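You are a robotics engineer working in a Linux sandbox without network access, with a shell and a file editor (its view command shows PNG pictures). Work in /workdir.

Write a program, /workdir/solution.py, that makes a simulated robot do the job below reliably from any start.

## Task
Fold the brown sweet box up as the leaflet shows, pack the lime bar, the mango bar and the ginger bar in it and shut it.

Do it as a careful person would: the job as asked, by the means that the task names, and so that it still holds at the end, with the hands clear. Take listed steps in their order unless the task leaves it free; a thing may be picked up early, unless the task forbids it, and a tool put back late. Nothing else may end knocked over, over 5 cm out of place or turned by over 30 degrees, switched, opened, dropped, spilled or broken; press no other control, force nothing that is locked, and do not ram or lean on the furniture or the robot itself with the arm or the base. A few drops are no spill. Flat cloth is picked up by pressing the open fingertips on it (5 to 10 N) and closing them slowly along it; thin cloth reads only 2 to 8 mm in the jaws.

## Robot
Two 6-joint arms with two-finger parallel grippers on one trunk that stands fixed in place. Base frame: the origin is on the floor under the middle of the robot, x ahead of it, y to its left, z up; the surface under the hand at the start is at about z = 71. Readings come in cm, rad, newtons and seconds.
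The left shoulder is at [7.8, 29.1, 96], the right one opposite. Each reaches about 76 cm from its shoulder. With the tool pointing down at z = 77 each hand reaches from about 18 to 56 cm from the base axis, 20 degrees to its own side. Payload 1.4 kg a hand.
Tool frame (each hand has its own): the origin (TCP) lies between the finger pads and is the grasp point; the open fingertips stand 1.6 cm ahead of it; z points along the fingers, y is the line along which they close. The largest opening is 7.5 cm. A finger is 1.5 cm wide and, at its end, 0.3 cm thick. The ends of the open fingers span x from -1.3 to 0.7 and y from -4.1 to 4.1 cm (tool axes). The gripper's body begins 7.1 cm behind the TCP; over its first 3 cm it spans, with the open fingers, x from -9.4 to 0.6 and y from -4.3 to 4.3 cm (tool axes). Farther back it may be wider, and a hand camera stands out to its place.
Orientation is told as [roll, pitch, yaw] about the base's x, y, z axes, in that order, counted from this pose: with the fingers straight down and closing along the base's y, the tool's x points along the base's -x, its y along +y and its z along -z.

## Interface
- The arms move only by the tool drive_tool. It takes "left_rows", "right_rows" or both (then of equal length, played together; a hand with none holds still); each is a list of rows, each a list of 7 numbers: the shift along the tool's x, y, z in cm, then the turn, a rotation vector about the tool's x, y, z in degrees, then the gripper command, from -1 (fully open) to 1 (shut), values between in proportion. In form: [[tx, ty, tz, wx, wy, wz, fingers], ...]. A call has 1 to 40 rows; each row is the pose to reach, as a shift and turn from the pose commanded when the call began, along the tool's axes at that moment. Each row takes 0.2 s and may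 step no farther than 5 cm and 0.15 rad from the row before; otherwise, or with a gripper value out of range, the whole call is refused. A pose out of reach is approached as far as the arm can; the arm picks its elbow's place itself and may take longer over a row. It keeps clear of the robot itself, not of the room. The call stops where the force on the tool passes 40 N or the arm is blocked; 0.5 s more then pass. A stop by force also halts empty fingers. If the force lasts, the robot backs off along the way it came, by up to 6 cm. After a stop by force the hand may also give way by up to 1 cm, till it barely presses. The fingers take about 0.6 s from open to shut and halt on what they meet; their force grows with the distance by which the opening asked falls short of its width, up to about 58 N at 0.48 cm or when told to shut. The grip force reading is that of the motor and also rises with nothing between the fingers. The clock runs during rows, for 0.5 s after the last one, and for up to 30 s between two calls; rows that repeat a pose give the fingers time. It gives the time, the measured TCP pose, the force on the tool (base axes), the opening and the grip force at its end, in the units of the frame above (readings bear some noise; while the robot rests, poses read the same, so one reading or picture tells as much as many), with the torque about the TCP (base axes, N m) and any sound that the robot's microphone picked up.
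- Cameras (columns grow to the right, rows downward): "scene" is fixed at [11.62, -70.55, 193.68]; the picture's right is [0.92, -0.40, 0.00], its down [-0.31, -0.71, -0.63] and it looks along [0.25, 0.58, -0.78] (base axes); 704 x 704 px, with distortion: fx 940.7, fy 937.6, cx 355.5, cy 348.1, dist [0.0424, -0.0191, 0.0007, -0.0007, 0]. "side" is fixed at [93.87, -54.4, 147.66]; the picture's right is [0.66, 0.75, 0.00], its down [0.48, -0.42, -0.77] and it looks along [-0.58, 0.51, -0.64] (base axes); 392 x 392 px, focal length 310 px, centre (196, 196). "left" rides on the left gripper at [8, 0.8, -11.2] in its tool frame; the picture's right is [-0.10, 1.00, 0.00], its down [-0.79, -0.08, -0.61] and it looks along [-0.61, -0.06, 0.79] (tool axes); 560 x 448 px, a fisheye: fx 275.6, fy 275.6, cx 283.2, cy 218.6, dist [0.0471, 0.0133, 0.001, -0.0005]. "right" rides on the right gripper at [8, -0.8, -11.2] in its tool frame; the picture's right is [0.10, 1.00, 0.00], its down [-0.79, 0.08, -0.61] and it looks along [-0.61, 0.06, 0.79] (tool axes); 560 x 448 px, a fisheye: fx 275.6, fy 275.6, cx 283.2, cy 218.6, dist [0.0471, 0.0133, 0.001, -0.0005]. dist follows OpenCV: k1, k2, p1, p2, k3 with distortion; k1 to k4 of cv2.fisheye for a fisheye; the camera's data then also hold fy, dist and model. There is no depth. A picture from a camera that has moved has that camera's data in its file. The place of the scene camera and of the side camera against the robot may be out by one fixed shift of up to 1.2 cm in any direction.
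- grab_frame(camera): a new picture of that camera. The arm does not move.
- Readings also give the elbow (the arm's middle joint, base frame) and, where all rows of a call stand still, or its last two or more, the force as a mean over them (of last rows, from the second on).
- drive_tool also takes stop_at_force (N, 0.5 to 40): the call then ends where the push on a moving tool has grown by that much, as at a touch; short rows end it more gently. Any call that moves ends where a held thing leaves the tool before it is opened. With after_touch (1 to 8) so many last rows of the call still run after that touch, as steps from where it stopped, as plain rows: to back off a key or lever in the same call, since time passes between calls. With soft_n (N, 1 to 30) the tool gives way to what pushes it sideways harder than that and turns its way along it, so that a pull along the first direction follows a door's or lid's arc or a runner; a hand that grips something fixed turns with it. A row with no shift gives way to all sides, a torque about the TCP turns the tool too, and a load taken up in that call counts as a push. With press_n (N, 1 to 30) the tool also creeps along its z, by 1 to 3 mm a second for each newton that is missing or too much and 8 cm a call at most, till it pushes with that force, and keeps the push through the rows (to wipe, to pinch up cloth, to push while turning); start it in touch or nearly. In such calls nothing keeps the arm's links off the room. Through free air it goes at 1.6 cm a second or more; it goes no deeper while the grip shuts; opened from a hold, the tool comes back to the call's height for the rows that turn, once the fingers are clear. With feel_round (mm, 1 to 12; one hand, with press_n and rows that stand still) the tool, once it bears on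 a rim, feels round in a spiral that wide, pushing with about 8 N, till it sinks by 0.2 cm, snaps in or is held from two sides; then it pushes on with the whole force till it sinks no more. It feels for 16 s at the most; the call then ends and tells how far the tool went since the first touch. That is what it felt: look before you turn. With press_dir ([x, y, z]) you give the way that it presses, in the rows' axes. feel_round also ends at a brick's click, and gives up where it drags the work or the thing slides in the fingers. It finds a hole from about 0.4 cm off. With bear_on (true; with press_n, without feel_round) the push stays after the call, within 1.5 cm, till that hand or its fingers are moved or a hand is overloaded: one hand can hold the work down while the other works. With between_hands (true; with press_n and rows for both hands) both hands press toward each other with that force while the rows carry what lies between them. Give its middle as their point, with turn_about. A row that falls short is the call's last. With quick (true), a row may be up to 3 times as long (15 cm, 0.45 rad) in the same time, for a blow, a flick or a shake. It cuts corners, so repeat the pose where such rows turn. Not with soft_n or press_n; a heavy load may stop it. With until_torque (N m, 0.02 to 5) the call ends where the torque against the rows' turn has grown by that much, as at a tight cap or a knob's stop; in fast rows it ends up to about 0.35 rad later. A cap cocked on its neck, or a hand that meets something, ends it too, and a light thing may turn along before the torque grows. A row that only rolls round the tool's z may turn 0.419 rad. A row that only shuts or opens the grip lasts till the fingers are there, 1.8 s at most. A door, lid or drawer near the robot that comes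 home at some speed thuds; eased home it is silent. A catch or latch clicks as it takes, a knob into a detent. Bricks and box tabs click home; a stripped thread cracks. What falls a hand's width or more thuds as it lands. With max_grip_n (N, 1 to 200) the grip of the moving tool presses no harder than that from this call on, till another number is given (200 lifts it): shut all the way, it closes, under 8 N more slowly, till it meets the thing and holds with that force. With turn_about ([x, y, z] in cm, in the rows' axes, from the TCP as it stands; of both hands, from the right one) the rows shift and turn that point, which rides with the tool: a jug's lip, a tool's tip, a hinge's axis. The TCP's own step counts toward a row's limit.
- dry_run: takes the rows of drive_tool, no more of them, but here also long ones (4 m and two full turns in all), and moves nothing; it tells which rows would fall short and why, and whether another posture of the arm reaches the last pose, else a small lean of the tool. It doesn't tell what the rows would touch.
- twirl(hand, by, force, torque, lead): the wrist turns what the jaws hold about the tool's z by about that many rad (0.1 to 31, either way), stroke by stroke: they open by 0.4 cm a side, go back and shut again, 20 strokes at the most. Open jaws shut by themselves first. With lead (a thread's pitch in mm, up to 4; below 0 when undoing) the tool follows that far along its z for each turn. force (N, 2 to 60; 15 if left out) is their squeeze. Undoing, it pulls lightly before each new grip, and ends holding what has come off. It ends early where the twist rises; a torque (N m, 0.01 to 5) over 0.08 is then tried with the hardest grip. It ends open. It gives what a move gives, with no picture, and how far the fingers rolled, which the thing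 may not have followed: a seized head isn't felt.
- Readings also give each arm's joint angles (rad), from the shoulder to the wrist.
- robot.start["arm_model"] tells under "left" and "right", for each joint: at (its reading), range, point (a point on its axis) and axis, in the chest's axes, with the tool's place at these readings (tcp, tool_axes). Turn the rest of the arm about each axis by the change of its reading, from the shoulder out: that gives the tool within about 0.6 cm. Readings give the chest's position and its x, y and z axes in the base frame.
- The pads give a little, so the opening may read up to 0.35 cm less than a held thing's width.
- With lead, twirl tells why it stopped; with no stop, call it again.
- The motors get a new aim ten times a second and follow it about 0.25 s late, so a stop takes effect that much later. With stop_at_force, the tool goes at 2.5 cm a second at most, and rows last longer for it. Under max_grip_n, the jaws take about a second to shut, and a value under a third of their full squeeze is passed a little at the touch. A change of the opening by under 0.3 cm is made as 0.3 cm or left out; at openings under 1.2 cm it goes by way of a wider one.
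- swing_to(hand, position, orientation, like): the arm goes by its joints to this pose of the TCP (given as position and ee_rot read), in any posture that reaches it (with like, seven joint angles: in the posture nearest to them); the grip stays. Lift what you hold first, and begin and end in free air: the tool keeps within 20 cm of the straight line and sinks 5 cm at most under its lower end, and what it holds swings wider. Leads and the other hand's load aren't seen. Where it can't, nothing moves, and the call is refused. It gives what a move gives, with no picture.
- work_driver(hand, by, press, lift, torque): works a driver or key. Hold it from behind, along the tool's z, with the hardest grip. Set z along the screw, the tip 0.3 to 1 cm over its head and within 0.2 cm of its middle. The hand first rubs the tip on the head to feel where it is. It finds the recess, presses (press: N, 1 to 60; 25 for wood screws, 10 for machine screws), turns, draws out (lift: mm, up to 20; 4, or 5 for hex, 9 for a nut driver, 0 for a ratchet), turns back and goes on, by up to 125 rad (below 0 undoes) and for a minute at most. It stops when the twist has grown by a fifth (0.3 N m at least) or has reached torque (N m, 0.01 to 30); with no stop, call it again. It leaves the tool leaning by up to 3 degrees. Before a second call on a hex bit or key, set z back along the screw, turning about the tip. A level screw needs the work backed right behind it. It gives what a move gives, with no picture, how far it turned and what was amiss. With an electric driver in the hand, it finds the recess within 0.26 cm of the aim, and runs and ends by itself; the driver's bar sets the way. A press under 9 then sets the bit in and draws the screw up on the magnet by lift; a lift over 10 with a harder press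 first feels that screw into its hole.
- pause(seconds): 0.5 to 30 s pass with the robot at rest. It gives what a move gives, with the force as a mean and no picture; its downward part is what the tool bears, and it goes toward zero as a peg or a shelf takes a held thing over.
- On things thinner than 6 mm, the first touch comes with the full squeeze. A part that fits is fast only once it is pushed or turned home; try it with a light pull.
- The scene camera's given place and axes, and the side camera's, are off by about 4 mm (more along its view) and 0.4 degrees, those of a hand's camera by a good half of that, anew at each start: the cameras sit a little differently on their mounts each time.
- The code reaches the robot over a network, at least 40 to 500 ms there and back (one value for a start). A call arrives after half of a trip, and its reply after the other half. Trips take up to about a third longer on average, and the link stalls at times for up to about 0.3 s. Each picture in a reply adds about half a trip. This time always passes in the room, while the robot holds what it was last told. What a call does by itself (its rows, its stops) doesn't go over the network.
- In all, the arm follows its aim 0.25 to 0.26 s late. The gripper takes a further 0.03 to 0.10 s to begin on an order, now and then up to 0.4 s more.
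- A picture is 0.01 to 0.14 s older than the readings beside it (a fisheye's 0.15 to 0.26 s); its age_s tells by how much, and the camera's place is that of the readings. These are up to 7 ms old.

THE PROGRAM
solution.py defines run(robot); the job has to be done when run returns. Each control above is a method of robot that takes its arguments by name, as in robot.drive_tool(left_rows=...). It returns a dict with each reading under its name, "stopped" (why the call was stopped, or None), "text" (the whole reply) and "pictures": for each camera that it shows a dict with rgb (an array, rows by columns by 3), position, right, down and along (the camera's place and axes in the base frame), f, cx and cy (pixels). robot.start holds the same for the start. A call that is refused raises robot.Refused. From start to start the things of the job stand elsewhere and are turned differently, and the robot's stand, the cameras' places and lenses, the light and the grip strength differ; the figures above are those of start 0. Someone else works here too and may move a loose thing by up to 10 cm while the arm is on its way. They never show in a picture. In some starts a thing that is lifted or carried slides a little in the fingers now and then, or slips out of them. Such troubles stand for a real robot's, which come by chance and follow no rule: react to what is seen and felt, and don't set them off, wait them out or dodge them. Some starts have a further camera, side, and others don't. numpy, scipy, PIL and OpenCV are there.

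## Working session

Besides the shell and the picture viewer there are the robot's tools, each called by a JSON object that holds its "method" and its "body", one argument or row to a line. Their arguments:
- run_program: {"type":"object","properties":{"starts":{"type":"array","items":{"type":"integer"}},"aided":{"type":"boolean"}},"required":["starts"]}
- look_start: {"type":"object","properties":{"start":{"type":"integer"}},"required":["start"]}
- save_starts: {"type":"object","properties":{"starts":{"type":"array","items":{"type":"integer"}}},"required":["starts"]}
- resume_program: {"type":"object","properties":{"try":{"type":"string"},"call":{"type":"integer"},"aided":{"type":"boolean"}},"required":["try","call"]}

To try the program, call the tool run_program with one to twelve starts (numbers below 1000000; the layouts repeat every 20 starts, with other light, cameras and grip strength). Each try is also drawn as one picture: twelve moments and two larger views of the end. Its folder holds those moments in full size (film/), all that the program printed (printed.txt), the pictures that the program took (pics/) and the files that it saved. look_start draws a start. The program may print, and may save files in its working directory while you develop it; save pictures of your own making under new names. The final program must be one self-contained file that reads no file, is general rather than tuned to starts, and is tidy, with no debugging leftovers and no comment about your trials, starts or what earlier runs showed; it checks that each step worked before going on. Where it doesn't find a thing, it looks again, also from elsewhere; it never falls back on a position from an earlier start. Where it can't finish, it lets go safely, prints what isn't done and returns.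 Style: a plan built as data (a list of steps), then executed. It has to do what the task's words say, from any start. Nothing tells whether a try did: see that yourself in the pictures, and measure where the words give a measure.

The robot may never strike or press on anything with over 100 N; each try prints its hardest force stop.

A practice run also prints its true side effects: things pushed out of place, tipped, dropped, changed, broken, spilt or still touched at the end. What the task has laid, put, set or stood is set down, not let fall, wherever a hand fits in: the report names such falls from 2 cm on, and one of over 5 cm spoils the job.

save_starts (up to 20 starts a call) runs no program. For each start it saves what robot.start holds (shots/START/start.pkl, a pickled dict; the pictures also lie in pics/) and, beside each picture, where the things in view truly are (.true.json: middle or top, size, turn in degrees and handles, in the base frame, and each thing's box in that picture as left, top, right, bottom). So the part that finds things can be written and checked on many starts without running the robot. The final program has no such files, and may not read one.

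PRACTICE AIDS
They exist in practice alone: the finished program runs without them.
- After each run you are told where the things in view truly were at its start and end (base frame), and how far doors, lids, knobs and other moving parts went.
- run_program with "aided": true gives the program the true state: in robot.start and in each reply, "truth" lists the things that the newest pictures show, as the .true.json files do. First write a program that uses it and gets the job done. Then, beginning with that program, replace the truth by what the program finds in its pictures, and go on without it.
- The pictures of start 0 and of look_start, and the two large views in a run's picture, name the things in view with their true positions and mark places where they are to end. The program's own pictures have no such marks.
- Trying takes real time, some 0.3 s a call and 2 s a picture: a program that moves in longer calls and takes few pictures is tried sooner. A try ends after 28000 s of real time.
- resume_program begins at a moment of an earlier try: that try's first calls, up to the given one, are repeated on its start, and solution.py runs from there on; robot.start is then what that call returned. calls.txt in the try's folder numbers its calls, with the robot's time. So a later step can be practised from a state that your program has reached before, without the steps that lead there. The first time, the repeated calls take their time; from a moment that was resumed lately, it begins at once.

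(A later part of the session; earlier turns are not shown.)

```bash
cd /workdir; cat src/a_geo.py src/b_arm.py src/c_box.py
```

```text
"""Folds a mailer box from its flat blank, packs three bars and shuts it.

Lengths are in cm, forces in N, and angles in degrees unless they are joint angles.
"""
import re

import cv2
import numpy as np
from scipy.spatial.transform import Rotation

HANDS = ('left', 'right')
OTHER = {'left': 'right', 'right': 'left'}
EX, EY, EZ = np.eye(3)
DOWN = np.diag([-1.0, 1.0, -1.0])


class Failed(Exception):
    """A step cannot be finished."""


# ---------------------------------------------------------------- geometry

def unit(v):
    v = np.asarray(v, float)
    return v / (np.linalg.norm(v, axis=-1, keepdims=True) + 1e-12)


def cross(a, b):
    a, b = np.asarray(a, float), np.asarray(b, float)
    return a[..., [1, 2, 0]] * b[..., [2, 0, 1]] - a[..., [2, 0, 1]] * b[..., [1, 2, 0]]


def exp_rot(v):
    angle = np.sqrt(v[0] ** 2 + v[1] ** 2 + v[2] ** 2) + 1e-12
    x, y, z = v[0] / angle, v[1] / angle, v[2] / angle
    k = np.array([[0, -z, y], [z, 0, -x], [-y, x, 0]])
    return np.eye(3) + np.sin(angle) * k + (1 - np.cos(angle)) * k @ k


def log_rot(R):
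    return Rotation.from_matrix(R).as_rotvec()


def turn(axis, degrees):
    return exp_rot(np.asarray(axis, float) * np.radians(degrees))


def sin(degrees):
    return np.sin(np.radians(degrees))


def cos(degrees):
    return np.cos(np.radians(degrees))


def heading(v):
    return np.degrees(np.arctan2(v[1], v[0]))


def wrap(degrees):
    return (degrees + 180) % 360 - 180


def frame(z, y):
    """Tool axes with the fingers along z, closing along y."""
    z = unit(z)
    y = unit(np.asarray(y, float) - z * (np.asarray(y, float) @ z))
    return np.column_stack([cross(y, z), y, z])


def leaning(azimuth, tilt, roll):
    """Tool axes with the fingers tilted from straight down toward an azimuth, then rolled."""
    return turn(EZ, azimuth) @ turn(EY, -tilt) @ DOWN @ turn(EZ, roll)


# ---------------------------------------------------------------- the arms

TIP = 1.6
OPEN = 7.5
JOINTS = [0, 1, 3, 4, 5, 6]
WRIST_STOP = 1.44
MOST_BEND = 9.8, 0.31
STIFFNESS = np.array([80, 80, 80, 10, 10, 10.0])
FRICTION = np.radians([0.08, 0.42, 0.3, 0.2, 0.11, 0.11])
SAG = np.radians([0, 0, 0.2, -0.05, 0, 0])
HAND_POINTS = np.array([(x, y, z) for x, z in ((0, 0), (-9.4, -8.7), (1, -8.7)) for y in (-4.3, 4.3)] + [(9.5, 0, -12.5)])
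HAND_BALLS = np.array([(-0.5, 0, -1.5, 1.5), (-2.5, 0, -5.5, 3.2), (-1.5, 0, -10.5, 4.5), (-7, 0, -10.5, 4.5),
                       (4, 0, -12.5, 2), (8, 0, -12.7, 2.2), (-4.45, 0, -14.5, 3.8), (-4.45, 0, -18.2, 3.8)])
LINK_MASSES = np.array([1.47, 0.98, 0.47, 0.4, 0.7])


class Way:
    """A pose of the fingertips, with the opening and the force that they shall exert at a point."""

    def __init__(self, tip, R, gap, force=(0, 0, 0), at=None, straight=True):
        self.tip, self.R, self.gap = np.asarray(tip, float), R, gap
        self.force, self.straight = np.asarray(force, float), straight
        self.at = self.tip if at is None else np.asarray(at, float)

    def moved(self, shift=(0, 0, 0), gap=None, force=None):
        return Way(self.tip + shift, self.R, self.gap if gap is None else gap,
                   self.force if force is None else force, self.at + shift)

    def clearance(self, points):
        """How far points stay from the fingers and the gripper's body."""
        x, y, z = ((points - self.tip) @ self.R).T
        finger = np.max([z, x - 0.6, 0.7 * (z - x - 0.8), np.abs(y) - self.gap / 2 - 0.3 + 0.23 * z,
                         self.gap / 2 - np.abs(y)], 0)
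        body = np.max([z + 8.7, x - 1, -x - 9.4, np.abs(y) - 5], 0)
        return np.minimum(finger, body).min(initial=10)

    def wrench(self):
        return np.r_[self.force, cross(self.at - self.tip, self.force)]


class Arm:
    """Kinematics of one arm. Its errors: 6 joint offsets, 6 of the camera's mount, 4 joints' flex, 3 of its foot."""

    SPREAD = np.r_[0.015, 0.02, 0.02, 0.04, 0.04, 0.04, [0.2] * 3, [0.003] * 3, 0.0007, 0.0007, 0.003, 0.003, 1, 1, 0.5]

    def __init__(self, start, name):
        model, chest = start['arm_model'][name], np.array(start['chest axes']).T
        self.name = name
        self.zero, self.range = np.array(model['at'])[JOINTS], np.array(model['range'])[JOINTS]
        self.points = np.array(model['point'])[JOINTS] @ chest.T + start['chest position']
        self.axes = unit(np.array(model['axis'])[JOINTS] @ chest.T)
        tcp, self.R0 = self.pose_in(start)
        self.tip0 = tcp + TIP * self.R0[:, 2]
        camera = start['pictures'][name]
        u, _, v = np.linalg.svd(np.column_stack([camera['right'], camera['down'], camera['along']]))
        self.mount = self.R0.T @ u @ v, self.R0.T @ (camera['position'] - self.tip0)
        self.errors = np.r_[np.zeros(12), 0.001, 0.001, 0.008, 0.008, np.zeros(3)]
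        self.load = np.zeros(6)
        self.read(start)
        self.command, self.aim, self.gap = self.q.copy(), self.q.copy(), OPEN
        self.drag, self.adrift = np.zeros(6), False

    def pose_in(self, reply):
        R = Rotation.from_euler('xyz', reply[self.name + '_ee_rot']).as_matrix() @ DOWN
        return np.array(reply[self.name + '_position'], float), R

    def read(self, reply):
        if self.name + '_position' in reply:
            tcp, R = self.pose_in(reply)
            self.q = self.solve(tcp + TIP * R[:, 2], R, np.array(reply[self.name + '_joint angles'])[JOINTS], 1)[0]
            self.opening, self.grip = reply[self.name + '_finger_gap'], reply[self.name + '_gripper_force']

    def anchor(self):
        """After a stop the robot takes the measured pose for its command."""
        self.command, self.aim, self.load, self.adrift = self.q.copy(), self.q.copy(), np.zeros(6), True

    def chain(self, q):
        """The fingertips' place, the tool's axes, and a point and the axis of each joint."""
        R, t, points, axes = np.eye(3), np.zeros(3), [], []
        for point, axis, angle in zip(self.points, self.axes, q - self.zero):
            points.append(R @ point + t)
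            axes.append(R @ axis)
            Q = exp_rot(axis * angle)
            R, t = R @ Q, t + R @ (point - Q @ point)
        return R @ self.tip0 + t, R @ self.R0, np.array(points), np.array(axes)

    def jacobian(self, q):
        tip, _, points, axes = self.chain(q)
        return np.vstack([cross(axes, tip - points).T, axes.T])

    def solve(self, tip, R, q, slack=0.0):
        """Joint angles for a pose, near the given ones, and by how much they miss it."""
        for _ in range(40):
            here, axes_here, points, axes = self.chain(q)
            miss = np.r_[tip - here, 20 * log_rot(R @ axes_here.T)]
            if np.abs(miss).max() < 0.003:
                break
            J = np.vstack([cross(axes, here - points).T, 20 * axes.T])
            step = np.linalg.solve(J.T @ J + 0.3 * np.eye(6), J.T @ miss)
            step *= min(1, 0.4 / (np.abs(step).max() + 1e-9))
            q = np.clip(q + step, self.range[:, 0] - slack, self.range[:, 1] + slack)
        return q, np.linalg.norm(miss)

    def weight(self, q):
        """The torques of the links' weight."""
        tip, R, points, axes = self.chain(q)
        middles = np.vstack([(points[1:5] + points[2:]) / 2, points[5] + 0.27 * (tip - points[5]) - 1.5 * R[:, 0]])
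        moments = cross(middles[None] - points[:, None], -0.0981 * EZ) * LINK_MASSES[:, None]
        carried = np.arange(1, 6)[None] >= np.arange(6)[:, None]
        return ((moments * carried[..., None]).sum(1) * axes).sum(1)

    def offset(self, q, load, errors=None):
        """What the joints truly stand beyond their readings."""
        errors = self.errors if errors is None else errors
        return errors[:6] + np.r_[0, errors[12:16], 0] * (self.weight(q) - load)

    def pose(self, errors=None):
        """Where the fingertips truly are, and the tool's true axes."""
        errors = self.errors if errors is None else errors
        tip, R = self.chain(self.q + self.offset(self.q, self.load, errors))[:2]
        return tip + errors[16:], R

    def aimed(self):
        """The true joint angles that the arm was last sent to, and their pose."""
        true = self.aim + self.offset(self.aim, self.load)
        tip, R = self.chain(true)[:2]
        return true, tip + self.errors[16:], R

    def camera(self, errors):
        tip, R = self.pose(errors)
        return R @ exp_rot(errors[9:12]) @ self.mount[0], tip + R @ (self.mount[1] + errors[6:9])

    def parts(self):
        """Points round each finger, the gripper's body, the wrist and the forearm, as they truly stand."""
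        tip, R = self.pose()
        half = self.opening / 2
        parts = [[(x, sign * y, -h) for h in np.linspace(0, 8.7, 4) for x in (0.6, -0.8 - h) for y in (half, half + 0.3 + 0.23 * h)]
                 for sign in (-1, 1)]
        parts.append([(x, y, z) for x in (-9.4, -4, 0.8) for y in np.linspace(-5, 5, 5) for z in (-8.7, -12, -15, -19)])
        corners = unit([(x, y, z) for x in (-1, 0, 1) for y in (-1, 0, 1) for z in (-1, 0, 1)])
        wrist = [ball[:3] + ball[3] * corners for ball in self.balls(self.q + self.offset(self.q, self.load))[7:]]
        return [np.array(part) @ R.T + tip for part in parts] + wrist

    def plan(self, way, seed):
        """For a way: the true joint angles, the readings to expect, the torques to exert, and the miss."""
        true, miss = self.solve(way.tip - self.errors[16:], way.R, seed, 0.15)
        J = self.jacobian(true)
        load = 0.01 * J.T @ way.wrench()
        bent = J @ (load / STIFFNESS)
        load /= max(1, np.linalg.norm(bent[:3]) / MOST_BEND[0], np.linalg.norm(bent[3:]) / MOST_BEND[1])
        return true, true - self.offset(true, load), load, miss

    def balls(self, *postures):
        """The middles and radii of balls that fill the hand, the wrist and the forearm."""
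        rows = []
        for q in postures:
            tip, R, points, _ = self.chain(q)
            hand = HAND_BALLS[:, :3] @ R.T + tip
            forearm = points[3] + np.linspace(0, 1, 6)[:, None] * (points[2] - points[3])
            middles = np.vstack([hand, points[4] + 0.5 * (points[4] - hand[-1]), forearm])
            rows.append(np.column_stack([middles + self.errors[16:], np.r_[HAND_BALLS[:, 3], [4] * 7]]))
        return np.vstack(rows)

    def room(self, ways=None):
        """The balls that the arm and its command take up, now or along some ways."""
        if ways is None:
            return self.balls(self.aimed()[0], self.command)
        plans = [self.plan(way, self.seed(way.tip)) for way in ways]
        return self.balls(*(q for true, aim, load, _ in plans for q in (true, aim + load / STIFFNESS)))

    def margin(self, ways, other):
        """How far the joints stay from their stops, and the arm from the other's balls; below 0 where they do not."""
        least = np.inf
        q = self.seed(ways[0].tip)
        for way in ways:
            q, aim, load, miss = self.plan(way, q)
            command = aim + load / STIFFNESS
            room = np.minimum(np.minimum(aim, command) - self.range[:, 0], self.range[:, 1] - np.maximum(aim, command))
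            balls = self.balls(q, command)
            apart = np.linalg.norm(balls[:, None, :3] - other[:, :3], axis=2) - balls[:, None, 3] - other[:, 3]
            least = min(least, room.min() - miss, WRIST_STOP - q[3], (min(aim[2], command[2]) - 0.35) / 2,
                        (balls[:10, 0] - balls[:10, 3]).min() / 40 - 0.35, (apart.min() - 1.0) / 25)
            if least < -0.1:
                break
        return least

    def seed(self, tip):
        """Joint angles with the tool straight down and the arm heading for a point."""
        swing = np.radians(heading(tip - self.points[0])) * self.axes[0, 2]
        return np.array([swing, 0.5, 1.45, 1.2, np.pi / 2, 0])


# ---------------------------------------------------------------- the blank
# Box frame: the origin is the middle of the base, in the middle of the card; y runs toward the lid.

HALF_CARD = 0.15


def mirrored(points):
    return [(-x, y) for x, y in points[::-1]]


def symmetric(half):
    return half + mirrored(half)


def make_panels():
    """Name: (parent, point on the crease, way out from the crease, outline), all as they lie flat."""
    panels = {'base': (None, (0, 0), (1, 0), symmetric([(8.15, -7.15), (8.15, 7.15)]))}
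    for side, sign in (('left', -1), ('right', 1)):
        def outline(points):
            return points if sign > 0 else mirrored(points)
        panels[side + ' side'] = ('base', (sign * 8.15, 0), (sign, 0),
                                  outline([(8.15, -6.85), (12.88, -6.85), (12.88, 6.85), (8.15, 6.85)]))
        panels[side + ' front ear'] = (side + ' side', (sign * 10.55, -6.85), (0, -1), outline(
            [(8.42, -6.85), (8.42, -13.0), (11.8, -13.0), (12.7, -11.0), (12.7, -6.85)]))
        panels[side + ' back ear'] = (side + ' side', (sign * 10.55, 6.85), (0, 1), outline(
            [(12.7, 6.85), (12.7, 10.3), (11.8, 12.2), (8.42, 12.2), (8.42, 6.85)]))
    panels['front wall'] = ('base', (0, -7.15), (0, -1), symmetric([(8.25, -11.85), (8.25, -7.15)]))
    panels['wall top'] = ('front wall', (0, -11.85), (0, -1), symmetric([(7.9, -12.55), (7.9, -11.85)]))
    panels['inner wall'] = ('wall top', (0, -12.55), (0, -1), symmetric(
        [(2.7, -17.2), (2.9, -17.55), (6.0, -17.55), (6.2, -17.2), (7.6, -17.2), (7.87, -12.55)]))
    panels['back wall'] = ('base', (0, 7.15), (0, 1), symmetric([(8.15, 7.15), (8.15, 11.85)]))
    panels['lid'] = ('back wall', (0, 11.85), (0, 1), symmetric([(7.72, 11.85), (7.72, 25.17)]))
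    panels['lid flap'] = ('lid', (0, 25.17), (0, 1), symmetric([(7.2, 25.17), (6.1, 29.1)]))
    wing = [(7.7, 12.5), (8.7, 12.75), (9.7, 13.6), (10.7, 14.9), (11.65, 16.7), (11.65, 23.0), (7.7, 24.5)]
    panels['left lid wing'] = ('lid', (-7.7, 18.55), (-1, 0), mirrored(wing))
    panels['right lid wing'] = ('lid', (7.7, 18.55), (1, 0), wing)
    return panels


class Blank:
    """The panels of the box, their creases and points along their edges."""

    GRID = 0.05
    SLOTS = [[(2.55, -6.85), (2.55, -6.4), (6.3, -6.4), (6.3, -6.85)]]

    def __init__(self):
        panels = make_panels()
        self.names = list(panels)
        self.index = {name: i for i, name in enumerate(self.names)}
        self.parent = [self.index.get(p[0]) for p in panels.values()]
        self.pivot = np.array([(*p[1], 0) for p in panels.values()], float)
        self.out = np.array([(*p[2], 0) for p in panels.values()], float)
        self.axis = cross(self.out, EZ)
        self.outline = [np.array([(*v, 0) for v in p[3]], float) for p in panels.values()]
        self.below = np.eye(len(panels), dtype=bool)
        for i in range(1, len(panels)):
            self.below[:, i] |= self.below[:, self.parent[i]]
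        self.map = np.full((1000, 600), -1, np.int8)
        for i, outline in enumerate(self.outline):
            mask = np.zeros(self.map.shape, np.uint8)
            cv2.fillPoly(mask, [np.round(self.cell(outline)).astype(np.int32)], 1)
            self.map[mask > 0] = i
        self.sample_edges()

    def cell(self, flat):
        return (flat[..., :2] + (15, 19)) / self.GRID

    def panel_at(self, flat):
        c = np.clip(np.round(self.cell(flat)), 0, (599, 999)).astype(int)
        return self.map[c[..., 1], c[..., 0]]

    def sample_edges(self):
        rows = []
        loops = list(enumerate(self.outline))
        loops += [(0, np.array([(*v, 0) for v in s])) for s in self.SLOTS + [mirrored(s) for s in self.SLOTS]]
        edge = 0
        for i, loop in loops:
            for a, b in zip(loop, np.roll(loop, -1, 0)):
                length = np.linalg.norm(b - a)
                edge += 1
                if length < 0.9:
                    continue
                count = max(1, int((length - 0.4) / 0.5))
                normal = cross(unit(b - a), EZ)
                for s in 0.2 + (np.arange(count) + 0.5) / count * (length - 0.4):
                    p = a + s * (b - a) / length
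                    beyond = self.panel_at(p + 0.12 * normal)
                    crease = i > 0 and beyond == self.parent[i]
                    if crease or beyond in (-1, i) or self.parent[beyond] != i:
                        rows.append((*p, *normal, i, edge, crease))
        rows = np.array(rows, float)
        self.points, self.normals = rows[:, :3], rows[:, 3:6]
        self.owner, self.edge, self.crease = rows[:, 6].astype(int), rows[:, 7].astype(int), rows[:, 8] > 0

    def fold(self, R0, t0, angles):
        """Rotation and shift of each panel, from where it lies in the flat blank."""
        R, t = [R0], [t0]
        for i in range(1, len(self.names)):
            Q, j = turn(self.axis[i], angles[i]), self.parent[i]
            R.append(R[j] @ Q)
            t.append(t[j] + R[j] @ (self.pivot[i] - Q @ self.pivot[i]))
        return np.array(R), np.array(t)

    def depth(self, R, t, points, skip):
        """How far ahead of each point the ray from the origin to it first meets a panel."""
        eyes = -np.einsum('kji,kj->ki', R, t)[:, None]
        local = (points[None] - t[:, None]) @ R
        across = eyes[..., 2] - local[..., 2]
        s = (eyes[..., 2] / np.where(np.abs(across) < 1e-6, 1e-6, across)).clip(-1, 9)
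        number = np.arange(len(R))[:, None]
        hit = (self.panel_at(eyes + s[..., None] * (local - eyes)) == number) & (s > 0) & (number != skip)
        return np.where(hit, (1 - s) * np.linalg.norm(points, axis=1), -np.inf).max(0)


BLANK = Blank()

# The flaps that are raised from the table: length, length of the crease, and half span and middle of the edge's grip.
FLAPS = {
    'left side': (4.73, 13.7, 2.5, 0),
    'right side': (4.73, 13.7, 2.5, 0),
    'inner wall': (4.65, 15.7, 1.2, 0),
    'left lid wing': (3.95, 12, 1.6, 0.8),
    'right lid wing': (3.95, 12, 1.6, -0.8),
    'lid flap': (3.93, 14.4, 2.5, 0),
}
```

```bash
cd /workdir; cat src/e_world.py src/f_rig.py
```

```text
# ---------------------------------------------------------------- what is known of the box and the arms

class World:
    """A Kalman filter over the box's place (x, y, z, yaw), its creases and the errors of both arms."""

    CREASES = slice(4, 18)
    ERRORS = {'left': slice(18, 37), 'right': slice(37, 56)}

    def __init__(self, arms):
        self.arms = arms
        self.x = np.r_[46, 14, 72.5, 0, np.zeros(14), arms['left'].errors, arms['right'].errors]
        self.P = np.diag(np.r_[10, 10, 1, 0.5, [0.004] * 14, Arm.SPREAD, Arm.SPREAD] ** 2)
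        self.placed, self.locked = False, np.zeros(14, bool)

    @property
    def origin(self):
        return self.x[:3]

    @property
    def yaw(self):
        return np.degrees(self.x[3])

    @property
    def axes(self):
        return turn(EZ, self.yaw)

    def at(self, x, y, z):
        return self.origin + self.axes @ (x, y, z)

    def local(self, point):
        return (point - self.origin) @ self.axes

    def angle(self, panel):
        return np.degrees(self.x[3 + BLANK.index[panel]])

    def doubt(self, panel):
        k = 3 + BLANK.index[panel]
        return np.degrees(np.sqrt(self.P[k, k]))

    def beyond(self, panel, angle):
        """Whether a crease is known to stand at an angle at least."""
        return self.angle(panel) >= angle and self.doubt(panel) < 6

    def panels(self, changed=()):
        angles = np.r_[0, np.degrees(self.x[self.CREASES])]
        for panel, angle in dict(changed).items():
            angles[BLANK.index[panel]] = angle
        return BLANK.fold(self.axes, self.origin, angles)

    def spot(self, panel, out, along=0.0, changed=()):
        """A point in a panel, counted from the middle of its crease, with the way out there and the inner normal."""
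        i = BLANK.index[panel]
        R, t = (part[i] for part in self.panels(changed))
        return R @ (BLANK.pivot[i] + out * BLANK.out[i] + along * BLANK.axis[i]) + t, R @ BLANK.out[i], R[:, 2]

    def rims(self, without=()):
        """Points on the edges of the panels that stand up from the table."""
        R, t = self.panels()
        points = np.einsum('nij,nj->ni', R[BLANK.owner], BLANK.points) + t[BLANK.owner]
        return points[(points[:, 2] > self.origin[2] + 1) & ~np.isin(BLANK.owner, [BLANK.index[name] for name in without])]

    def top(self):
        """The height of the box's highest corner."""
        return max((outline @ R.T + t)[:, 2].max() for outline, R, t in zip(BLANK.outline, *self.panels()))

    def reset(self, k, value, spread):
        self.x[k] = value
        self.P[k, :] = self.P[:, k] = 0
        self.P[k, k] = spread ** 2

    def expect(self, panel, angle, spread):
        self.reset(3 + BLANK.index[panel], np.radians(angle), np.radians(spread))

    def lock(self, panel, angle):
        self.expect(panel, angle, 0.7)
        self.locked[BLANK.index[panel] - 1] = True

    def stir(self, shift=0.3, yaw=1.5, creases=1.0):
        """Allows for what a touch may have done to the box."""
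        folded = (np.abs(self.x[self.CREASES]) > 0.1) & ~self.locked
        spread = np.r_[shift, shift, 0.01, np.radians(yaw), np.radians(np.where(folded, creases, 0.1))]
        self.P[:18, :18] += np.diag(spread ** 2)

    def seen_from(self, hand, x):
        """The box's axes, origin and creases in the axes of a hand's camera."""
        R, t = self.arms[hand].camera(x[self.ERRORS[hand]])
        return R.T @ exp_rot(EZ * x[3]), R.T @ (x[:3] - t), np.r_[0, np.degrees(x[self.CREASES])]

    @staticmethod
    def between(a, b):
        return np.r_[(b[1] - a[1]) @ a[0], log_rot(a[0].T @ b[0]), np.radians(b[2] - a[2])[1:]]

    def linear(self, hand, x):
        """What a camera should see, how that depends on the state, and what no state explains."""
        seen, H = self.seen_from(hand, x), np.zeros((20, len(x)))
        H[6:, self.CREASES] = np.eye(14)
        for k in np.r_[0:4, self.ERRORS[hand]]:
            H[:, k] = self.between(seen, self.seen_from(hand, x + 1e-5 * (np.arange(len(x)) == k))) / 1e-5
        tips = (np.array([0, 0, 14.0]) - seen[1]) @ seen[0]
        lever = np.eye(20)
        lever[:3, 3:6] = cross(tips, np.eye(3)).T
        noise = lever @ np.diag(np.r_[[0.06] * 3, [0.003] * 3, [0.008] * 14] ** 2) @ lever.T
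        return seen, H, noise

    def fit(self, hand, view):
        """Finds the box in a view, near where it should be or else far round there."""
        seen, H, noise = self.linear(hand, self.x)
        best = Fit(view, *seen, H @ self.P @ H.T + 4 * noise).solve() if self.placed else None
        if best is not None and best.share > 0.72:
            return best, False
        P = self.P.copy()
        P[:4, :] = P[:, :4] = 0
        P[:4, :4] = np.diag(np.array([0.8, 0.8, 1.0 if not self.placed else 0.15, 0.05]) ** 2)
        spread = H @ P @ H.T + 9 * noise
        guess = Fit(view, *seen, spread)
        fits = [Fit(view, *guess.state(np.r_[x, np.zeros(14)]), spread).solve() for x in guess.places()]
        found = max(fits, key=lambda fit: fit.merit)
        if best is None:
            return found, True
        apart = np.linalg.norm(self.between(best.state(), found.state())[:6] * (1, 1, 1, 10, 10, 10))
        return (found, True) if found.merit > best.merit + (4 if apart > 1 else 12) else (best, False)

    def view(self, hand, picture):
        R, t = self.arms[hand].camera(self.x[self.ERRORS[hand]])
        return View(picture, [(part - t) @ R for arm in self.arms.values() for part in arm.parts()])

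    def update(self, hand, picture):
        """Learns from a picture. Tells whether the box was seen in it."""
        fit, moved = self.fit(hand, self.view(hand, picture))
        if fit.share < (0.62 if moved else 0.5) or fit.seen < (45 if moved else 25):
            return False
        if moved:
            for k, spread in ((0, 10), (1, 10), (3, 0.5)):
                self.reset(k, self.x[k], spread)
        x, prior = self.x.copy(), np.linalg.inv(self.P)
        for _ in range(4 if moved else 2):
            seen, H, noise = self.linear(hand, x)
            information = np.linalg.solve(np.eye(20) + fit.information @ noise, fit.information)
            P = np.linalg.inv(prior + H.T @ information @ H)
            x = x + P @ (H.T @ information @ self.between(seen, fit.state()) + prior @ (self.x - x))
        self.x, self.P, self.placed = x, (P + P.T) / 2, True
        for name, arm in self.arms.items():
            arm.errors = x[self.ERRORS[name]].copy()
        return True


# ---------------------------------------------------------------- moving and looking

class Rig:
    """Moves the hands in true coordinates and keeps the filter up to date."""

    def __init__(self, robot):
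        self.robot = robot
        self.arms = {hand: Arm(robot.start, hand) for hand in HANDS}
        self.world = World(self.arms)
        self.clicks, self.holds = 0, {}

    def take(self, reply):
        for arm in self.arms.values():
            arm.read(reply)
        return reply

    def wait(self, seconds):
        self.take(self.robot.pause(seconds=seconds))

    def picture(self, hand):
        return self.take(self.robot.grab_frame(camera=hand))['pictures'][hand]

    def here(self, hand):
        arm = self.arms[hand]
        return Way(*arm.aimed()[1:], arm.gap)

    def track(self, arm, ways, speed, spin):
        """The joint commands, openings, expected readings and loads, row by row."""
        true, tip, R = arm.aimed()
        last, rows = (arm.aim + arm.load / STIFFNESS, arm.gap, arm.aim, arm.load), []
        for way in ways:
            count = int(np.linalg.norm(way.tip - tip) / 3) + 1 if way.straight else 1
            spun, gap, load = log_rot(way.R @ R.T), last[1], last[3]
            for s in np.arange(1, count + 1) / count:
                part = Way(tip + s * (way.tip - tip), exp_rot(s * spun) @ R, 0, way.force)
                part.at = part.tip + way.at - way.tip
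                true, aim, wanted, miss = arm.plan(part, true if way.straight else arm.seed(way.tip))
                if miss > 0.5:
                    raise Failed(f'the {arm.name} hand cannot reach {np.round(part.tip)}')
                wanted = load + s * (wanted - load)
                goal = (aim + wanted / STIFFNESS, gap + s * (way.gap - gap), aim, wanted)
                rows += self.between(arm, last, goal, speed, spin)
                last = goal
            tip, R = way.tip, way.R
        aim = arm.aim
        for k, row in enumerate(rows):
            arm.drag, aim = np.clip(arm.drag + (row[2] - aim) / np.radians(0.3), -1, 1), row[2]
            rows[k] = (row[0] + arm.drag * FRICTION - SAG, *row[1:])
        return rows

    @staticmethod
    def between(arm, a, b, speed, spin):
        poses = [arm.chain(a[0] + s * (b[0] - a[0]))[:2] for s in np.linspace(0, 1, 7)]
        steps = [max(np.linalg.norm(p[0] - o[0]) / speed, np.linalg.norm(log_rot(p[1] @ o[1].T)) / spin)
                 for o, p in zip(poses, poses[1:])]
        count = int(6 * max(steps)) + 1
        return [tuple(u + (v - u) * s for u, v in zip(a, b)) for s in np.arange(1, count + 1) / count]

    def send(self, arm, rows, options):
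        tip0, R0 = arm.chain(arm.command)[:2]
        sent = []
        for command, gap, _, _ in rows:
            tip, R = arm.chain(command)[:2]
            shift = (tip - TIP * R[:, 2] - tip0 + TIP * R0[:, 2]) @ R0
            grip = np.clip(1 - 2 * gap / OPEN, -1, 1)
            sent.append([float(v) for v in (*shift, *np.degrees(log_rot(R0.T @ R)), grip)])
        reply = self.take(self.robot.drive_tool(**{arm.name + '_rows': sent}, **options))
        self.clicks += str(reply.get('heard', '')).count('click')
        arm.command, arm.gap, arm.aim, arm.load = rows[-1]
        return reply

    def move(self, hand, ways, speed=3.0, spin=0.11, rest=1, hitches=3, **options):
        """Takes a hand along the ways, going on after so many stops at card leaving a pad. Tells whether it got through."""
        arm = self.arms[hand]
        rows = self.track(arm, ways, speed, spin)
        rows += rows[-1:] * rest
        while rows:
            reply = self.send(arm, rows[:40], options)
            if not reply['stopped'] and not any('out of reach' in key for key in reply):
                rows = rows[40:]
                continue
            self.recover(hand, reply)
            slip = re.search(r'row (\d+).*left the tool', reply['stopped'] or '')
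            if not slip or hitches == 0:
                return False
            rows, hitches = rows[min(int(slip[1]), len(rows)) - 1:], hitches - 1
            rows[:1] = self.between(arm, (arm.command, arm.opening, arm.aim, arm.load), rows[0], 1.5, spin)
        return True

    def recover(self, hand, reply):
        """A stop takes the push off both hands. Puts it back on one that holds the box down."""
        other = OTHER[hand]
        self.arms[hand].anchor()
        hold = self.holds.pop(other, None)
        if hold is None:
            self.arms[other].adrift = True
            return
        if np.linalg.norm(reply[other + '_wrist_force']) < 0.4 * np.linalg.norm(hold.force):
            self.arms[other].anchor()
            self.move(other, [hold.moved(force=(0, 0, 0)), hold], speed=1.0)
        self.holds[other] = hold

    def travel(self, hand, way):
        """Takes a hand to a pose over the top of the box."""
        arm, here = self.arms[hand], self.here(hand)
        clear = max(self.world.top(), self.world.origin[2] + 2.6) + 1.5
        near = np.linalg.norm((way.tip - here.tip)[:2]) < 2 and np.linalg.norm(log_rot(way.R @ here.R.T)) < 0.2
        if near and not arm.adrift:
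            self.move(hand, [way])
            return
        for height in clear + np.arange(0, 13, 3):
            up, over = (w.moved(EZ * max(0, height - w.tip[2]), force=(0, 0, 0)) for w in (here, way))
            a, b = arm.plan(up, arm.aimed()[0])[0], arm.plan(over, arm.seed(over.tip))[0]
            poses = [arm.chain(a + s * (b - a))[:2] for s in np.linspace(0, 1, 12)]
            if min((HAND_POINTS @ R.T + tip)[:, 2].min() for tip, R in poses) + arm.errors[18] > clear - 1.2:
                break
        over.straight = False
        self.move(hand, [up, over, way], rest=1 + 2 * arm.adrift)
        for _ in range(3):
            if not arm.adrift and np.abs(arm.q - arm.aim).max() < 0.04:
                break
            arm.command, arm.aim, arm.adrift = arm.command + arm.q - arm.aim, arm.q.copy(), False
            self.move(hand, [way])

    def park(self, hand):
        """Takes a hand out of the other's way."""
        arm = self.arms[hand]
        azimuth = 25 * np.sign(arm.points[0, 1])
        tip = np.r_[arm.points[0, :2] + 24 * np.array([cos(azimuth), sin(azimuth)]), 96]
        self.travel(hand, Way(tip, leaning(azimuth, 0, 0), OPEN))

    def choose(self, hand, options, what, coming=None):
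        """The best of several (ways to check, bonus, result) that the arm can reach, clear of the other's ways."""
        arm, now, balls = self.arms[hand], self.here(hand).R, self.arms[OTHER[hand]].room(coming)
        best = (-np.inf, None)
        for ways, bonus, result in sorted(options, key=lambda option: -option[1]):
            bonus -= 0.02 * np.linalg.norm(log_rot(ways[0].R @ now.T))
            if 0.15 + bonus > best[0]:
                room = arm.margin(ways, balls)
                if room > 0.02 and min(room, 0.15) + bonus > best[0]:
                    best = (min(room, 0.15) + bonus, result)
        if best[1] is None:
            raise Failed(f'the {hand} hand cannot reach {what}')
        return best[1]

    def insist(self, hand, way, direction, most):
        """Pushes harder along a direction till the fingertips have got to their place. Gives the way with that push."""
        arm = self.arms[hand]
        for _ in range(3):
            short = (way.tip - arm.pose()[0]) @ direction
            J = direction @ arm.jacobian(arm.q)[:3]
            push = np.clip(way.force @ direction + short / (0.01 * J @ (J / STIFFNESS)), 0, most)
            if short < 0.12 or push < way.force @ direction + 0.2:
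                break
            way = way.moved(force=way.force + (push - way.force @ direction) * direction)
            self.move(hand, [way], speed=0.5)
        return way

    def guide(self, hand, ways, most, more=(0, 0, 0), **options):
        """Takes a hand along the ways, adding the push that keeps the fingertips on them. Gives that push."""
        arm, more = self.arms[hand], np.array(more, float)
        for way in ways:
            for _ in range(4):
                arrived = self.move(hand, [way.moved(force=way.force + more)], **options)
                miss, J = way.tip - arm.pose()[0], arm.jacobian(arm.q)[:3]
                if arrived:
                    before, more = more, more + np.linalg.solve(0.01 * J @ (J / STIFFNESS).T, miss)
                    more /= max(1, np.linalg.norm(more) / most)
                    if np.linalg.norm(miss) < 0.25 or np.linalg.norm(more - before) < 0.2:
                        break
            print('      force', (way.force + more) @ self.world.axes, 'miss', miss @ self.world.axes, end='')  # DEV
            peek(self, hand, 'front wall', 'wall top', 'inner wall', 'left side', 'right side')  # DEV
        return more

    def lift_off(self, hand, height=5.0):
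        """Takes the push off a hand where it has got to, so that it drags nothing along, and draws it back."""
        here = Way(*self.arms[hand].pose(), self.arms[hand].gap)
        self.holds.pop(hand, None)
        self.move(hand, [here.moved(0.3 * EZ)], speed=1.5, rest=0)
        self.move(hand, [here.moved(0.3 * EZ - height * here.R[:, 2])], speed=2.0)

    def look(self, hand):
        for _ in range(4):
            before = self.arms[hand].q
            self.wait(0.5)
            if np.abs(self.arms[hand].q - before).max() < 0.004:
                break
        return self.world.update(hand, self.picture(hand))

    def measure(self, hand, panel, angle, spread):
        """Looks for a crease's angle near what is expected, and else at any angle."""
        for allowed in (spread, 40):
            self.world.expect(panel, angle, allowed)
            if self.look(hand) and self.world.doubt(panel) < 4:
                return
        self.world.expect(panel, angle, spread)

    def survey(self, hand):
        """Looks for the box from above, from one place after another."""
        arm = self.arms[hand]
        for x, y, height, roll in ((0, 3, 17, 0), (-4, -6, 20, 35), (-4, 10, 20, -35), (-8, 2, 24, 0)):
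            middle = self.world.origin + (x, y, 0)
            azimuth = heading(middle - arm.points[0])
            reach = min(np.linalg.norm((middle - arm.points[0])[:2]) - 6, 44)
            tip = np.r_[arm.points[0, :2] + reach * np.array([cos(azimuth), sin(azimuth)]), middle[2] + height]
            tip[2] = max(tip[2], self.world.top() + 3)
            self.travel(hand, Way(tip, leaning(azimuth, 0, roll), OPEN))
            if self.look(hand):
                return
        raise Failed('the box is not to be seen')

    def approach(self, hand, plan, done=lambda: False):
        """Goes to the first way of a plan and looks, till the plan stays the same. Gives it, or None if the job is done."""
        ways = plan()
        for _ in range(5):
            first = ways[0][0]
            self.travel(hand, first)
            if not self.look(hand):
                self.survey(hand)
                first = self.here(hand)
            if done():
                return None
            ways = plan()
            if np.linalg.norm(ways[0][0].tip - first.tip) < 2 and np.linalg.norm(log_rot(ways[0][0].R @ first.R.T)) < 0.15:
                return ways
        raise Failed('the box does not stay where it is seen')

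    def achieve(self, hand, plan, act, done, what, tries=4):
        """Repeats an action, planned anew from a fresh look each time, till a look shows that it has worked."""
        for _ in range(tries):
            ways = self.approach(hand, plan, done)
            if ways is None:
                return
            act(*ways)
            if self.look(hand) and done():
                return
        raise Failed(what)
```

```bash
cd /workdir; cat src/h_pliers.py src/j_slide.py
```

```text
# ---------------------------------------------------------------- folding a flap with one hand

CREASE_STIFFNESS = 0.066
PAD_STIFFNESS = 57


def springs_to(fold):
    """The angle at which a crease comes to rest after it was held at this one."""
    return max(0.0, 0.63 * fold - 7)


def fold_for(rest):
    return (rest + 7) / 0.63


class Pliers:
    """One fingertip pins the panel that lies on the table while the other finger folds its flap up and over.

    Points are (u, z) across the crease: u runs from the crease out along the flat flap.
    """

    STEEP = 38

    def __init__(self, world, panel, along, flip):
        i = BLANK.index[panel]
        self.length, self.width, span, middle = FLAPS[panel]
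        self.panel, self.out, self.start = panel, world.axes @ BLANK.out[i], max(0.0, world.angle(panel))
        self.origin = world.at(*(BLANK.pivot[i] + (middle + along * span) * BLANK.axis[i]))
        self.flip, self.low = flip, self.start < self.STEEP
        self.away = max(0, self.out @ unit((self.origin - world.arms['left'].points[0]) * (1, 1, 0)))
        self.edge = self.face(self.start, 1)[-1, 0]
        self.pin = np.array([-0.35 if self.low else -min(OPEN - 0.7 - self.edge, self.length + 0.5), HALF_CARD])
        self.level = np.degrees(np.interp(self.start, (3, 10), (-0.26, -0.15)) / (self.edge - self.pin[0]))

    def vector(self, u, z):
        return u * self.out + z * EZ

    def face(self, angle, side):
        """Points on the flap's outer (1) or inner (-1) face."""
        radius = np.linspace(0, self.length, 60)[:, None]
        return radius * (cos(angle), sin(angle)) + side * HALF_CARD * np.array([sin(angle), -cos(angle)])

    def resists(self, angle):
        """The force with which the edge springs back."""
        return CREASE_STIFFNESS * self.width * np.clip(angle - self.start, 0, 0.37 * angle + 7) / self.length

    def way(self, tilt, gap, press=0.0, inward=0.0, lift=0.0, slide=0.0, squeeze=0.0):
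        closing = self.vector(cos(tilt), sin(tilt))
        inward -= self.away * np.clip(tilt / 20, 0, 1) * (inward + 0.15)
        pin = self.origin + self.vector(*(self.pin + (slide, lift + 0.15 * abs(sin(tilt)))))
        R = frame(self.vector(sin(tilt), -cos(tilt)), self.flip * closing)
        return Way(pin + (0.15 + gap / 2) * closing, R, max(0.0, gap - squeeze), -press * self.vector(inward, 1), pin)

    def follow(self, arm):
        """Takes the pin to be where it has got to. Gives the tool's tilt."""
        tip, R = arm.pose()
        closing = self.flip * R[:, 1]
        shift = tip - (0.15 + arm.opening / 2) * closing - self.origin
        self.pin[0] = shift @ self.out
        self.origin = self.origin + (shift - self.pin[0] * self.out) * (1, 1, 0)
        return np.degrees(np.arcsin(closing[2]))

    def down(self):
        gap = min(self.edge - self.pin[0] + (0.7 if self.low else 0.9), OPEN)
        over = self.length * sin(min(self.start + 10, 90)) + 1.5
        ways = [self.way(self.level, gap, lift=lift) for lift in (over, 0.8, -0.3)]
        return ways + [self.way(self.level, gap, 12), self.way(self.level, gap, 25 if self.low else 18, 0.1)]

    def roll(self, arm, tilt, gap):
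        """The flap's edge sticks to the pad and rises as the tool rolls."""
        return self.way(tilt, arm.opening, np.interp(tilt, (15, 33), (25, 21)), 0.2).moved(gap=gap)

    def upright(self, arm):
        """The closing pad drives the flap upright."""
        gaps = np.linspace(min(self.edge - self.pin[0], arm.opening), 0.35, 8)
        return [self.way(self.level, gap, 20, 0.3, squeeze=0.4) for gap in gaps]

    def overfold(self, start, goal, most_tilt):
        """Drives a steep flap on and presses it down toward the pin."""
        ways = []
        for angle in np.linspace(start, goal, int(abs(goal - start) / 3) + 2):
            outer, inner = self.face(angle, 1) - self.pin, self.face(angle, -1) - self.pin
            tilt = min(max(self.level, 1.2 * (angle - max(self.start, 60))), heading(outer[34]), most_tilt)
            closing, up = (cos(tilt), sin(tilt)), (-sin(tilt), cos(tilt))
            if ways and (inner @ closing).min() < 0.25:
                break
            gap = (outer[34] @ closing if angle > 155 else (outer[outer @ up > -0.1] @ closing).max(initial=0)) - 0.15
            ways.append(self.way(tilt, gap, np.interp(angle, (70, 110), (17, 21)), 0.25))
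        return ways

    def release(self, arm):
        tilt = self.follow(arm)
        if self.low:
            return [self.way(tilt, min(self.length + 1.6, OPEN), 12)]
        return [self.way(tilt, arm.opening + 0.6, 18), self.way(tilt / 2, OPEN, 14), self.way(0, OPEN, 10)]

    def lookout(self):
        """A place from which the flap's edge is seen against the table."""
        return self.way(0, OPEN, lift=6.5, slide=-14 - self.pin[0])


def plan_pliers(rig, panel):
    """The pliers for the most effective stroke that the left arm can reach, and their greatest tilt."""
    world, options = rig.world, []
    rims = world.rims([name for name, below in zip(BLANK.names, BLANK.below[BLANK.index[panel]]) if below])
    for tilt in (40, 37, 34, 31, 28, 25, 22) if world.angle(panel) < Pliers.STEEP else (31, 27, 24, 20):
        for along in (0, -1, 1):
            for flip in (1, -1):
                pliers = Pliers(world, panel, along, flip)
                checks = [pliers.way(-2, 7, 23), pliers.way(tilt, 4.2, 21, 0.2) if pliers.low else pliers.way(tilt, 3, 19, 0.2)]
                if min(way.clearance(rims) for way in checks) > 0.3:
                    options.append((checks, 0.012 * tilt - 0.025 * abs(along), (pliers, tilt)))
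    return rig.choose('left', options, 'the ' + panel)


def grip_edge(rig, pliers):
    """Closes on a low flap's edge, which slides the pin into the crease. Tells whether the edge resists."""
    arm = rig.arms['left']
    pliers.level -= np.clip(pliers.follow(arm) - pliers.level, -1.5, 1.5)
    width, wanted = pliers.edge - 0.2, np.interp(pliers.start, (3, 13), (16, 22))
    for _ in range(4):
        if arm.gap < width + 0.1:
            rig.move('left', [pliers.roll(arm, pliers.level, width + 0.15)], rest=0)
        rig.move('left', [pliers.roll(arm, pliers.level, width - wanted / PAD_STIFFNESS)])
        pliers.follow(arm)
        tell(rig, 'left', pliers.panel, width)  # DEV
        if arm.grip > 0.72 * wanted:
            break
        if pliers.start > 18 and arm.grip < 6 and arm.opening < pliers.edge - 0.5:
            return False
        width = arm.gap + (arm.grip / PAD_STIFFNESS if arm.grip > 1 else -0.05)
    return True


def pry(rig, pliers, goal, most_tilt):
    """Raises a flap that is gripped by its edge while the grip lasts. Gives how far."""
    arm, risen = rig.arms['left'], 0
    most = min(goal - pliers.start, most_tilt - pliers.level)
    while risen < most and arm.grip * (0.4 + sin(pliers.start)) > pliers.resists(pliers.start + risen + 5):
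        steps = np.linspace(risen, min(risen + 6, most), 5)[1:]
        if not rig.move('left', [pliers.roll(arm, pliers.level + step, arm.gap) for step in steps], rest=0):
            break
        risen = steps[-1]
    return pliers.start + risen


def press_over(rig, pliers, goal, most_tilt):
    """Folds a steep flap over to the goal, minding where the pin has slid to. Gives how far."""
    reached = pliers.start
    for angle in (70, goal - 25, goal - 8, goal):
        if angle > reached:
            if not rig.move('left', pliers.overfold(reached, angle, most_tilt), speed=0.6, spin=0.055, rest=2):
                break
            tell(rig, 'left', pliers.panel, angle)  # DEV
            pliers.follow(rig.arms['left'])
            reached = angle
    return min(reached, 177)


def stroke(rig, pliers, goal, most_tilt):
    """Folds a flap as far toward the goal as one stroke can, holds it and lets it go. Gives about how far that was."""
    arm, down = rig.arms['left'], pliers.down()
    rig.move('left', down[:2], max_grip_n=35)
    if not rig.move('left', down[2:], speed=0.8):
        reached = pliers.start
    elif not pliers.low:
        reached = press_over(rig, pliers, goal, most_tilt)
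    elif grip_edge(rig, pliers):
        reached = pry(rig, pliers, goal, most_tilt)
    else:
        rig.move('left', pliers.upright(arm), speed=0.6, rest=4)
        reached = np.degrees(np.arccos(min(arm.opening / pliers.length, 1)))
    tell(rig, 'left', pliers.panel, reached)  # DEV
    rig.wait(4)
    rig.move('left', pliers.release(arm), speed=0.45)
    rig.lift_off('left', pliers.length + 1.5)
    return reached


def fold_flap(rig, panel, rest, most, place):
    """Folds a flap, stroke by stroke and by `most` at the most, till it stays at the angle `rest`."""
    world, goal = rig.world, min(fold_for(rest + 3), most)

    def done():
        return world.beyond(panel, rest - 2)

    for _ in range(12):
        place_box(rig, *place)
        if not rig.approach('left', lambda: [plan_pliers(rig, panel)[0].down()], done):
            return
        pliers, most_tilt = plan_pliers(rig, panel)
        reached = stroke(rig, pliers, goal, most_tilt)
        world.stir(0.5, 2)
        world.expect(panel, 90, 6)
        rig.travel('left', pliers.lookout())
        rig.measure('left', panel, max(pliers.start, springs_to(reached)), 6 if pliers.low else 10)
        if done():
            return
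        if reached >= min(goal, 177):
            goal = min(goal + np.clip(goal - fold_for(world.angle(panel)), 0, 8), most + 8)
    raise Failed(f'the {panel} does not stay folded')


# ---------------------------------------------------------------- sliding the box

def drag_box(rig, x, y):
    """Presses the shut fingers on the base and drags the box to a place."""
    world, arm = rig.world, rig.arms['left']

    def plan():
        point = world.at(np.clip(44 - world.origin[0], -3, 3), 0, HALF_CARD)
        way = Way(point, leaning(heading(point - arm.points[0]), 0, 0), 0)
        return [[way.moved(8 * EZ), way.moved(EZ), way.moved(-0.3 * EZ), way.moved(force=-10 * EZ)]]

    for _ in range(5):
        ways, = rig.approach('left', plan)
        shift = np.r_[(x, y) - world.origin[:2], 0]
        if np.linalg.norm(shift) < 1.3:
            return
        rig.move('left', ways[1:2], max_grip_n=10)
        rig.move('left', ways[2:], speed=0.8)
        before, pull = arm.pose()[0], 2.0
        for _ in range(4):
            rig.move('left', [ways[-1].moved(shift, force=pull * unit(shift) - 10 * EZ)], speed=0.7)
            short = (before + shift - arm.pose()[0]) @ unit(shift)
            if short < 0.4:
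                break
            pull += min(1.5 * short, 2)
        world.x[:2] += (arm.pose()[0] - before)[:2]
        rig.lift_off('left')
        world.stir(1.2, 3)
    raise Failed('the blank does not come along')


def slide_box(rig, x, y, yaw):
    """Takes the box by its near side and slides it to where both hands reach it."""
    world = rig.world

    def plan():
        options = []
        point, out, normal = world.spot('left side', 1.8)
        for flip in (1, -1):
            grasp = Way(point, frame(-out, flip * normal), 0)
            carry = []
            for s in np.linspace(0, 1, 6):
                Q = turn(EZ, s * (yaw - world.yaw))
                middle = world.origin + s * np.array([x - world.origin[0], y - world.origin[1], 0])
                carry.append(Way(middle + Q @ (point - world.origin) + 0.25 * EZ, Q @ grasp.R, 0))
            options.append(([grasp, carry[-1]], 0, [grasp.moved(5 * out, 3.5), grasp.moved(gap=3.5), grasp] + carry))
        return [rig.choose('left', options, 'the near side')]

    for _ in range(4):
        ways, = rig.approach('left', plan)
        if np.hypot(x - world.origin[0], y - world.origin[1]) < 1.2 and abs(yaw - world.yaw) < 4:
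            return
        rig.move('left', ways[:2], speed=1.5, max_grip_n=18)
        rig.move('left', ways[2:3], rest=7)
        rig.move('left', ways[3:] + [ways[-1].moved(-0.25 * EZ)], speed=1.0, spin=0.06)
        rig.move('left', [ways[-1].moved(-0.25 * EZ, 3.5)], rest=3)
        rig.move('left', [ways[-1].moved(-5 * ways[-1].R[:, 2], 3.5)], speed=1.5)
        world.x[[0, 1, 3]] = x, y, np.radians(yaw)
        world.stir(1, 4)
    raise Failed('the box does not come along')


def place_box(rig, x, y, yaw, slack=2.5, twist=7):
    """Brings the box to a place, unless it is near enough."""
    world = rig.world
    if world.origin[0] > x - 1.5 and np.linalg.norm((x, y) - world.origin[:2]) < slack and abs(yaw - world.yaw) < twist:
        return
    if world.beyond('left side', 70):
        slide_box(rig, x, y, yaw)
    else:
        drag_box(rig, x, y)
```

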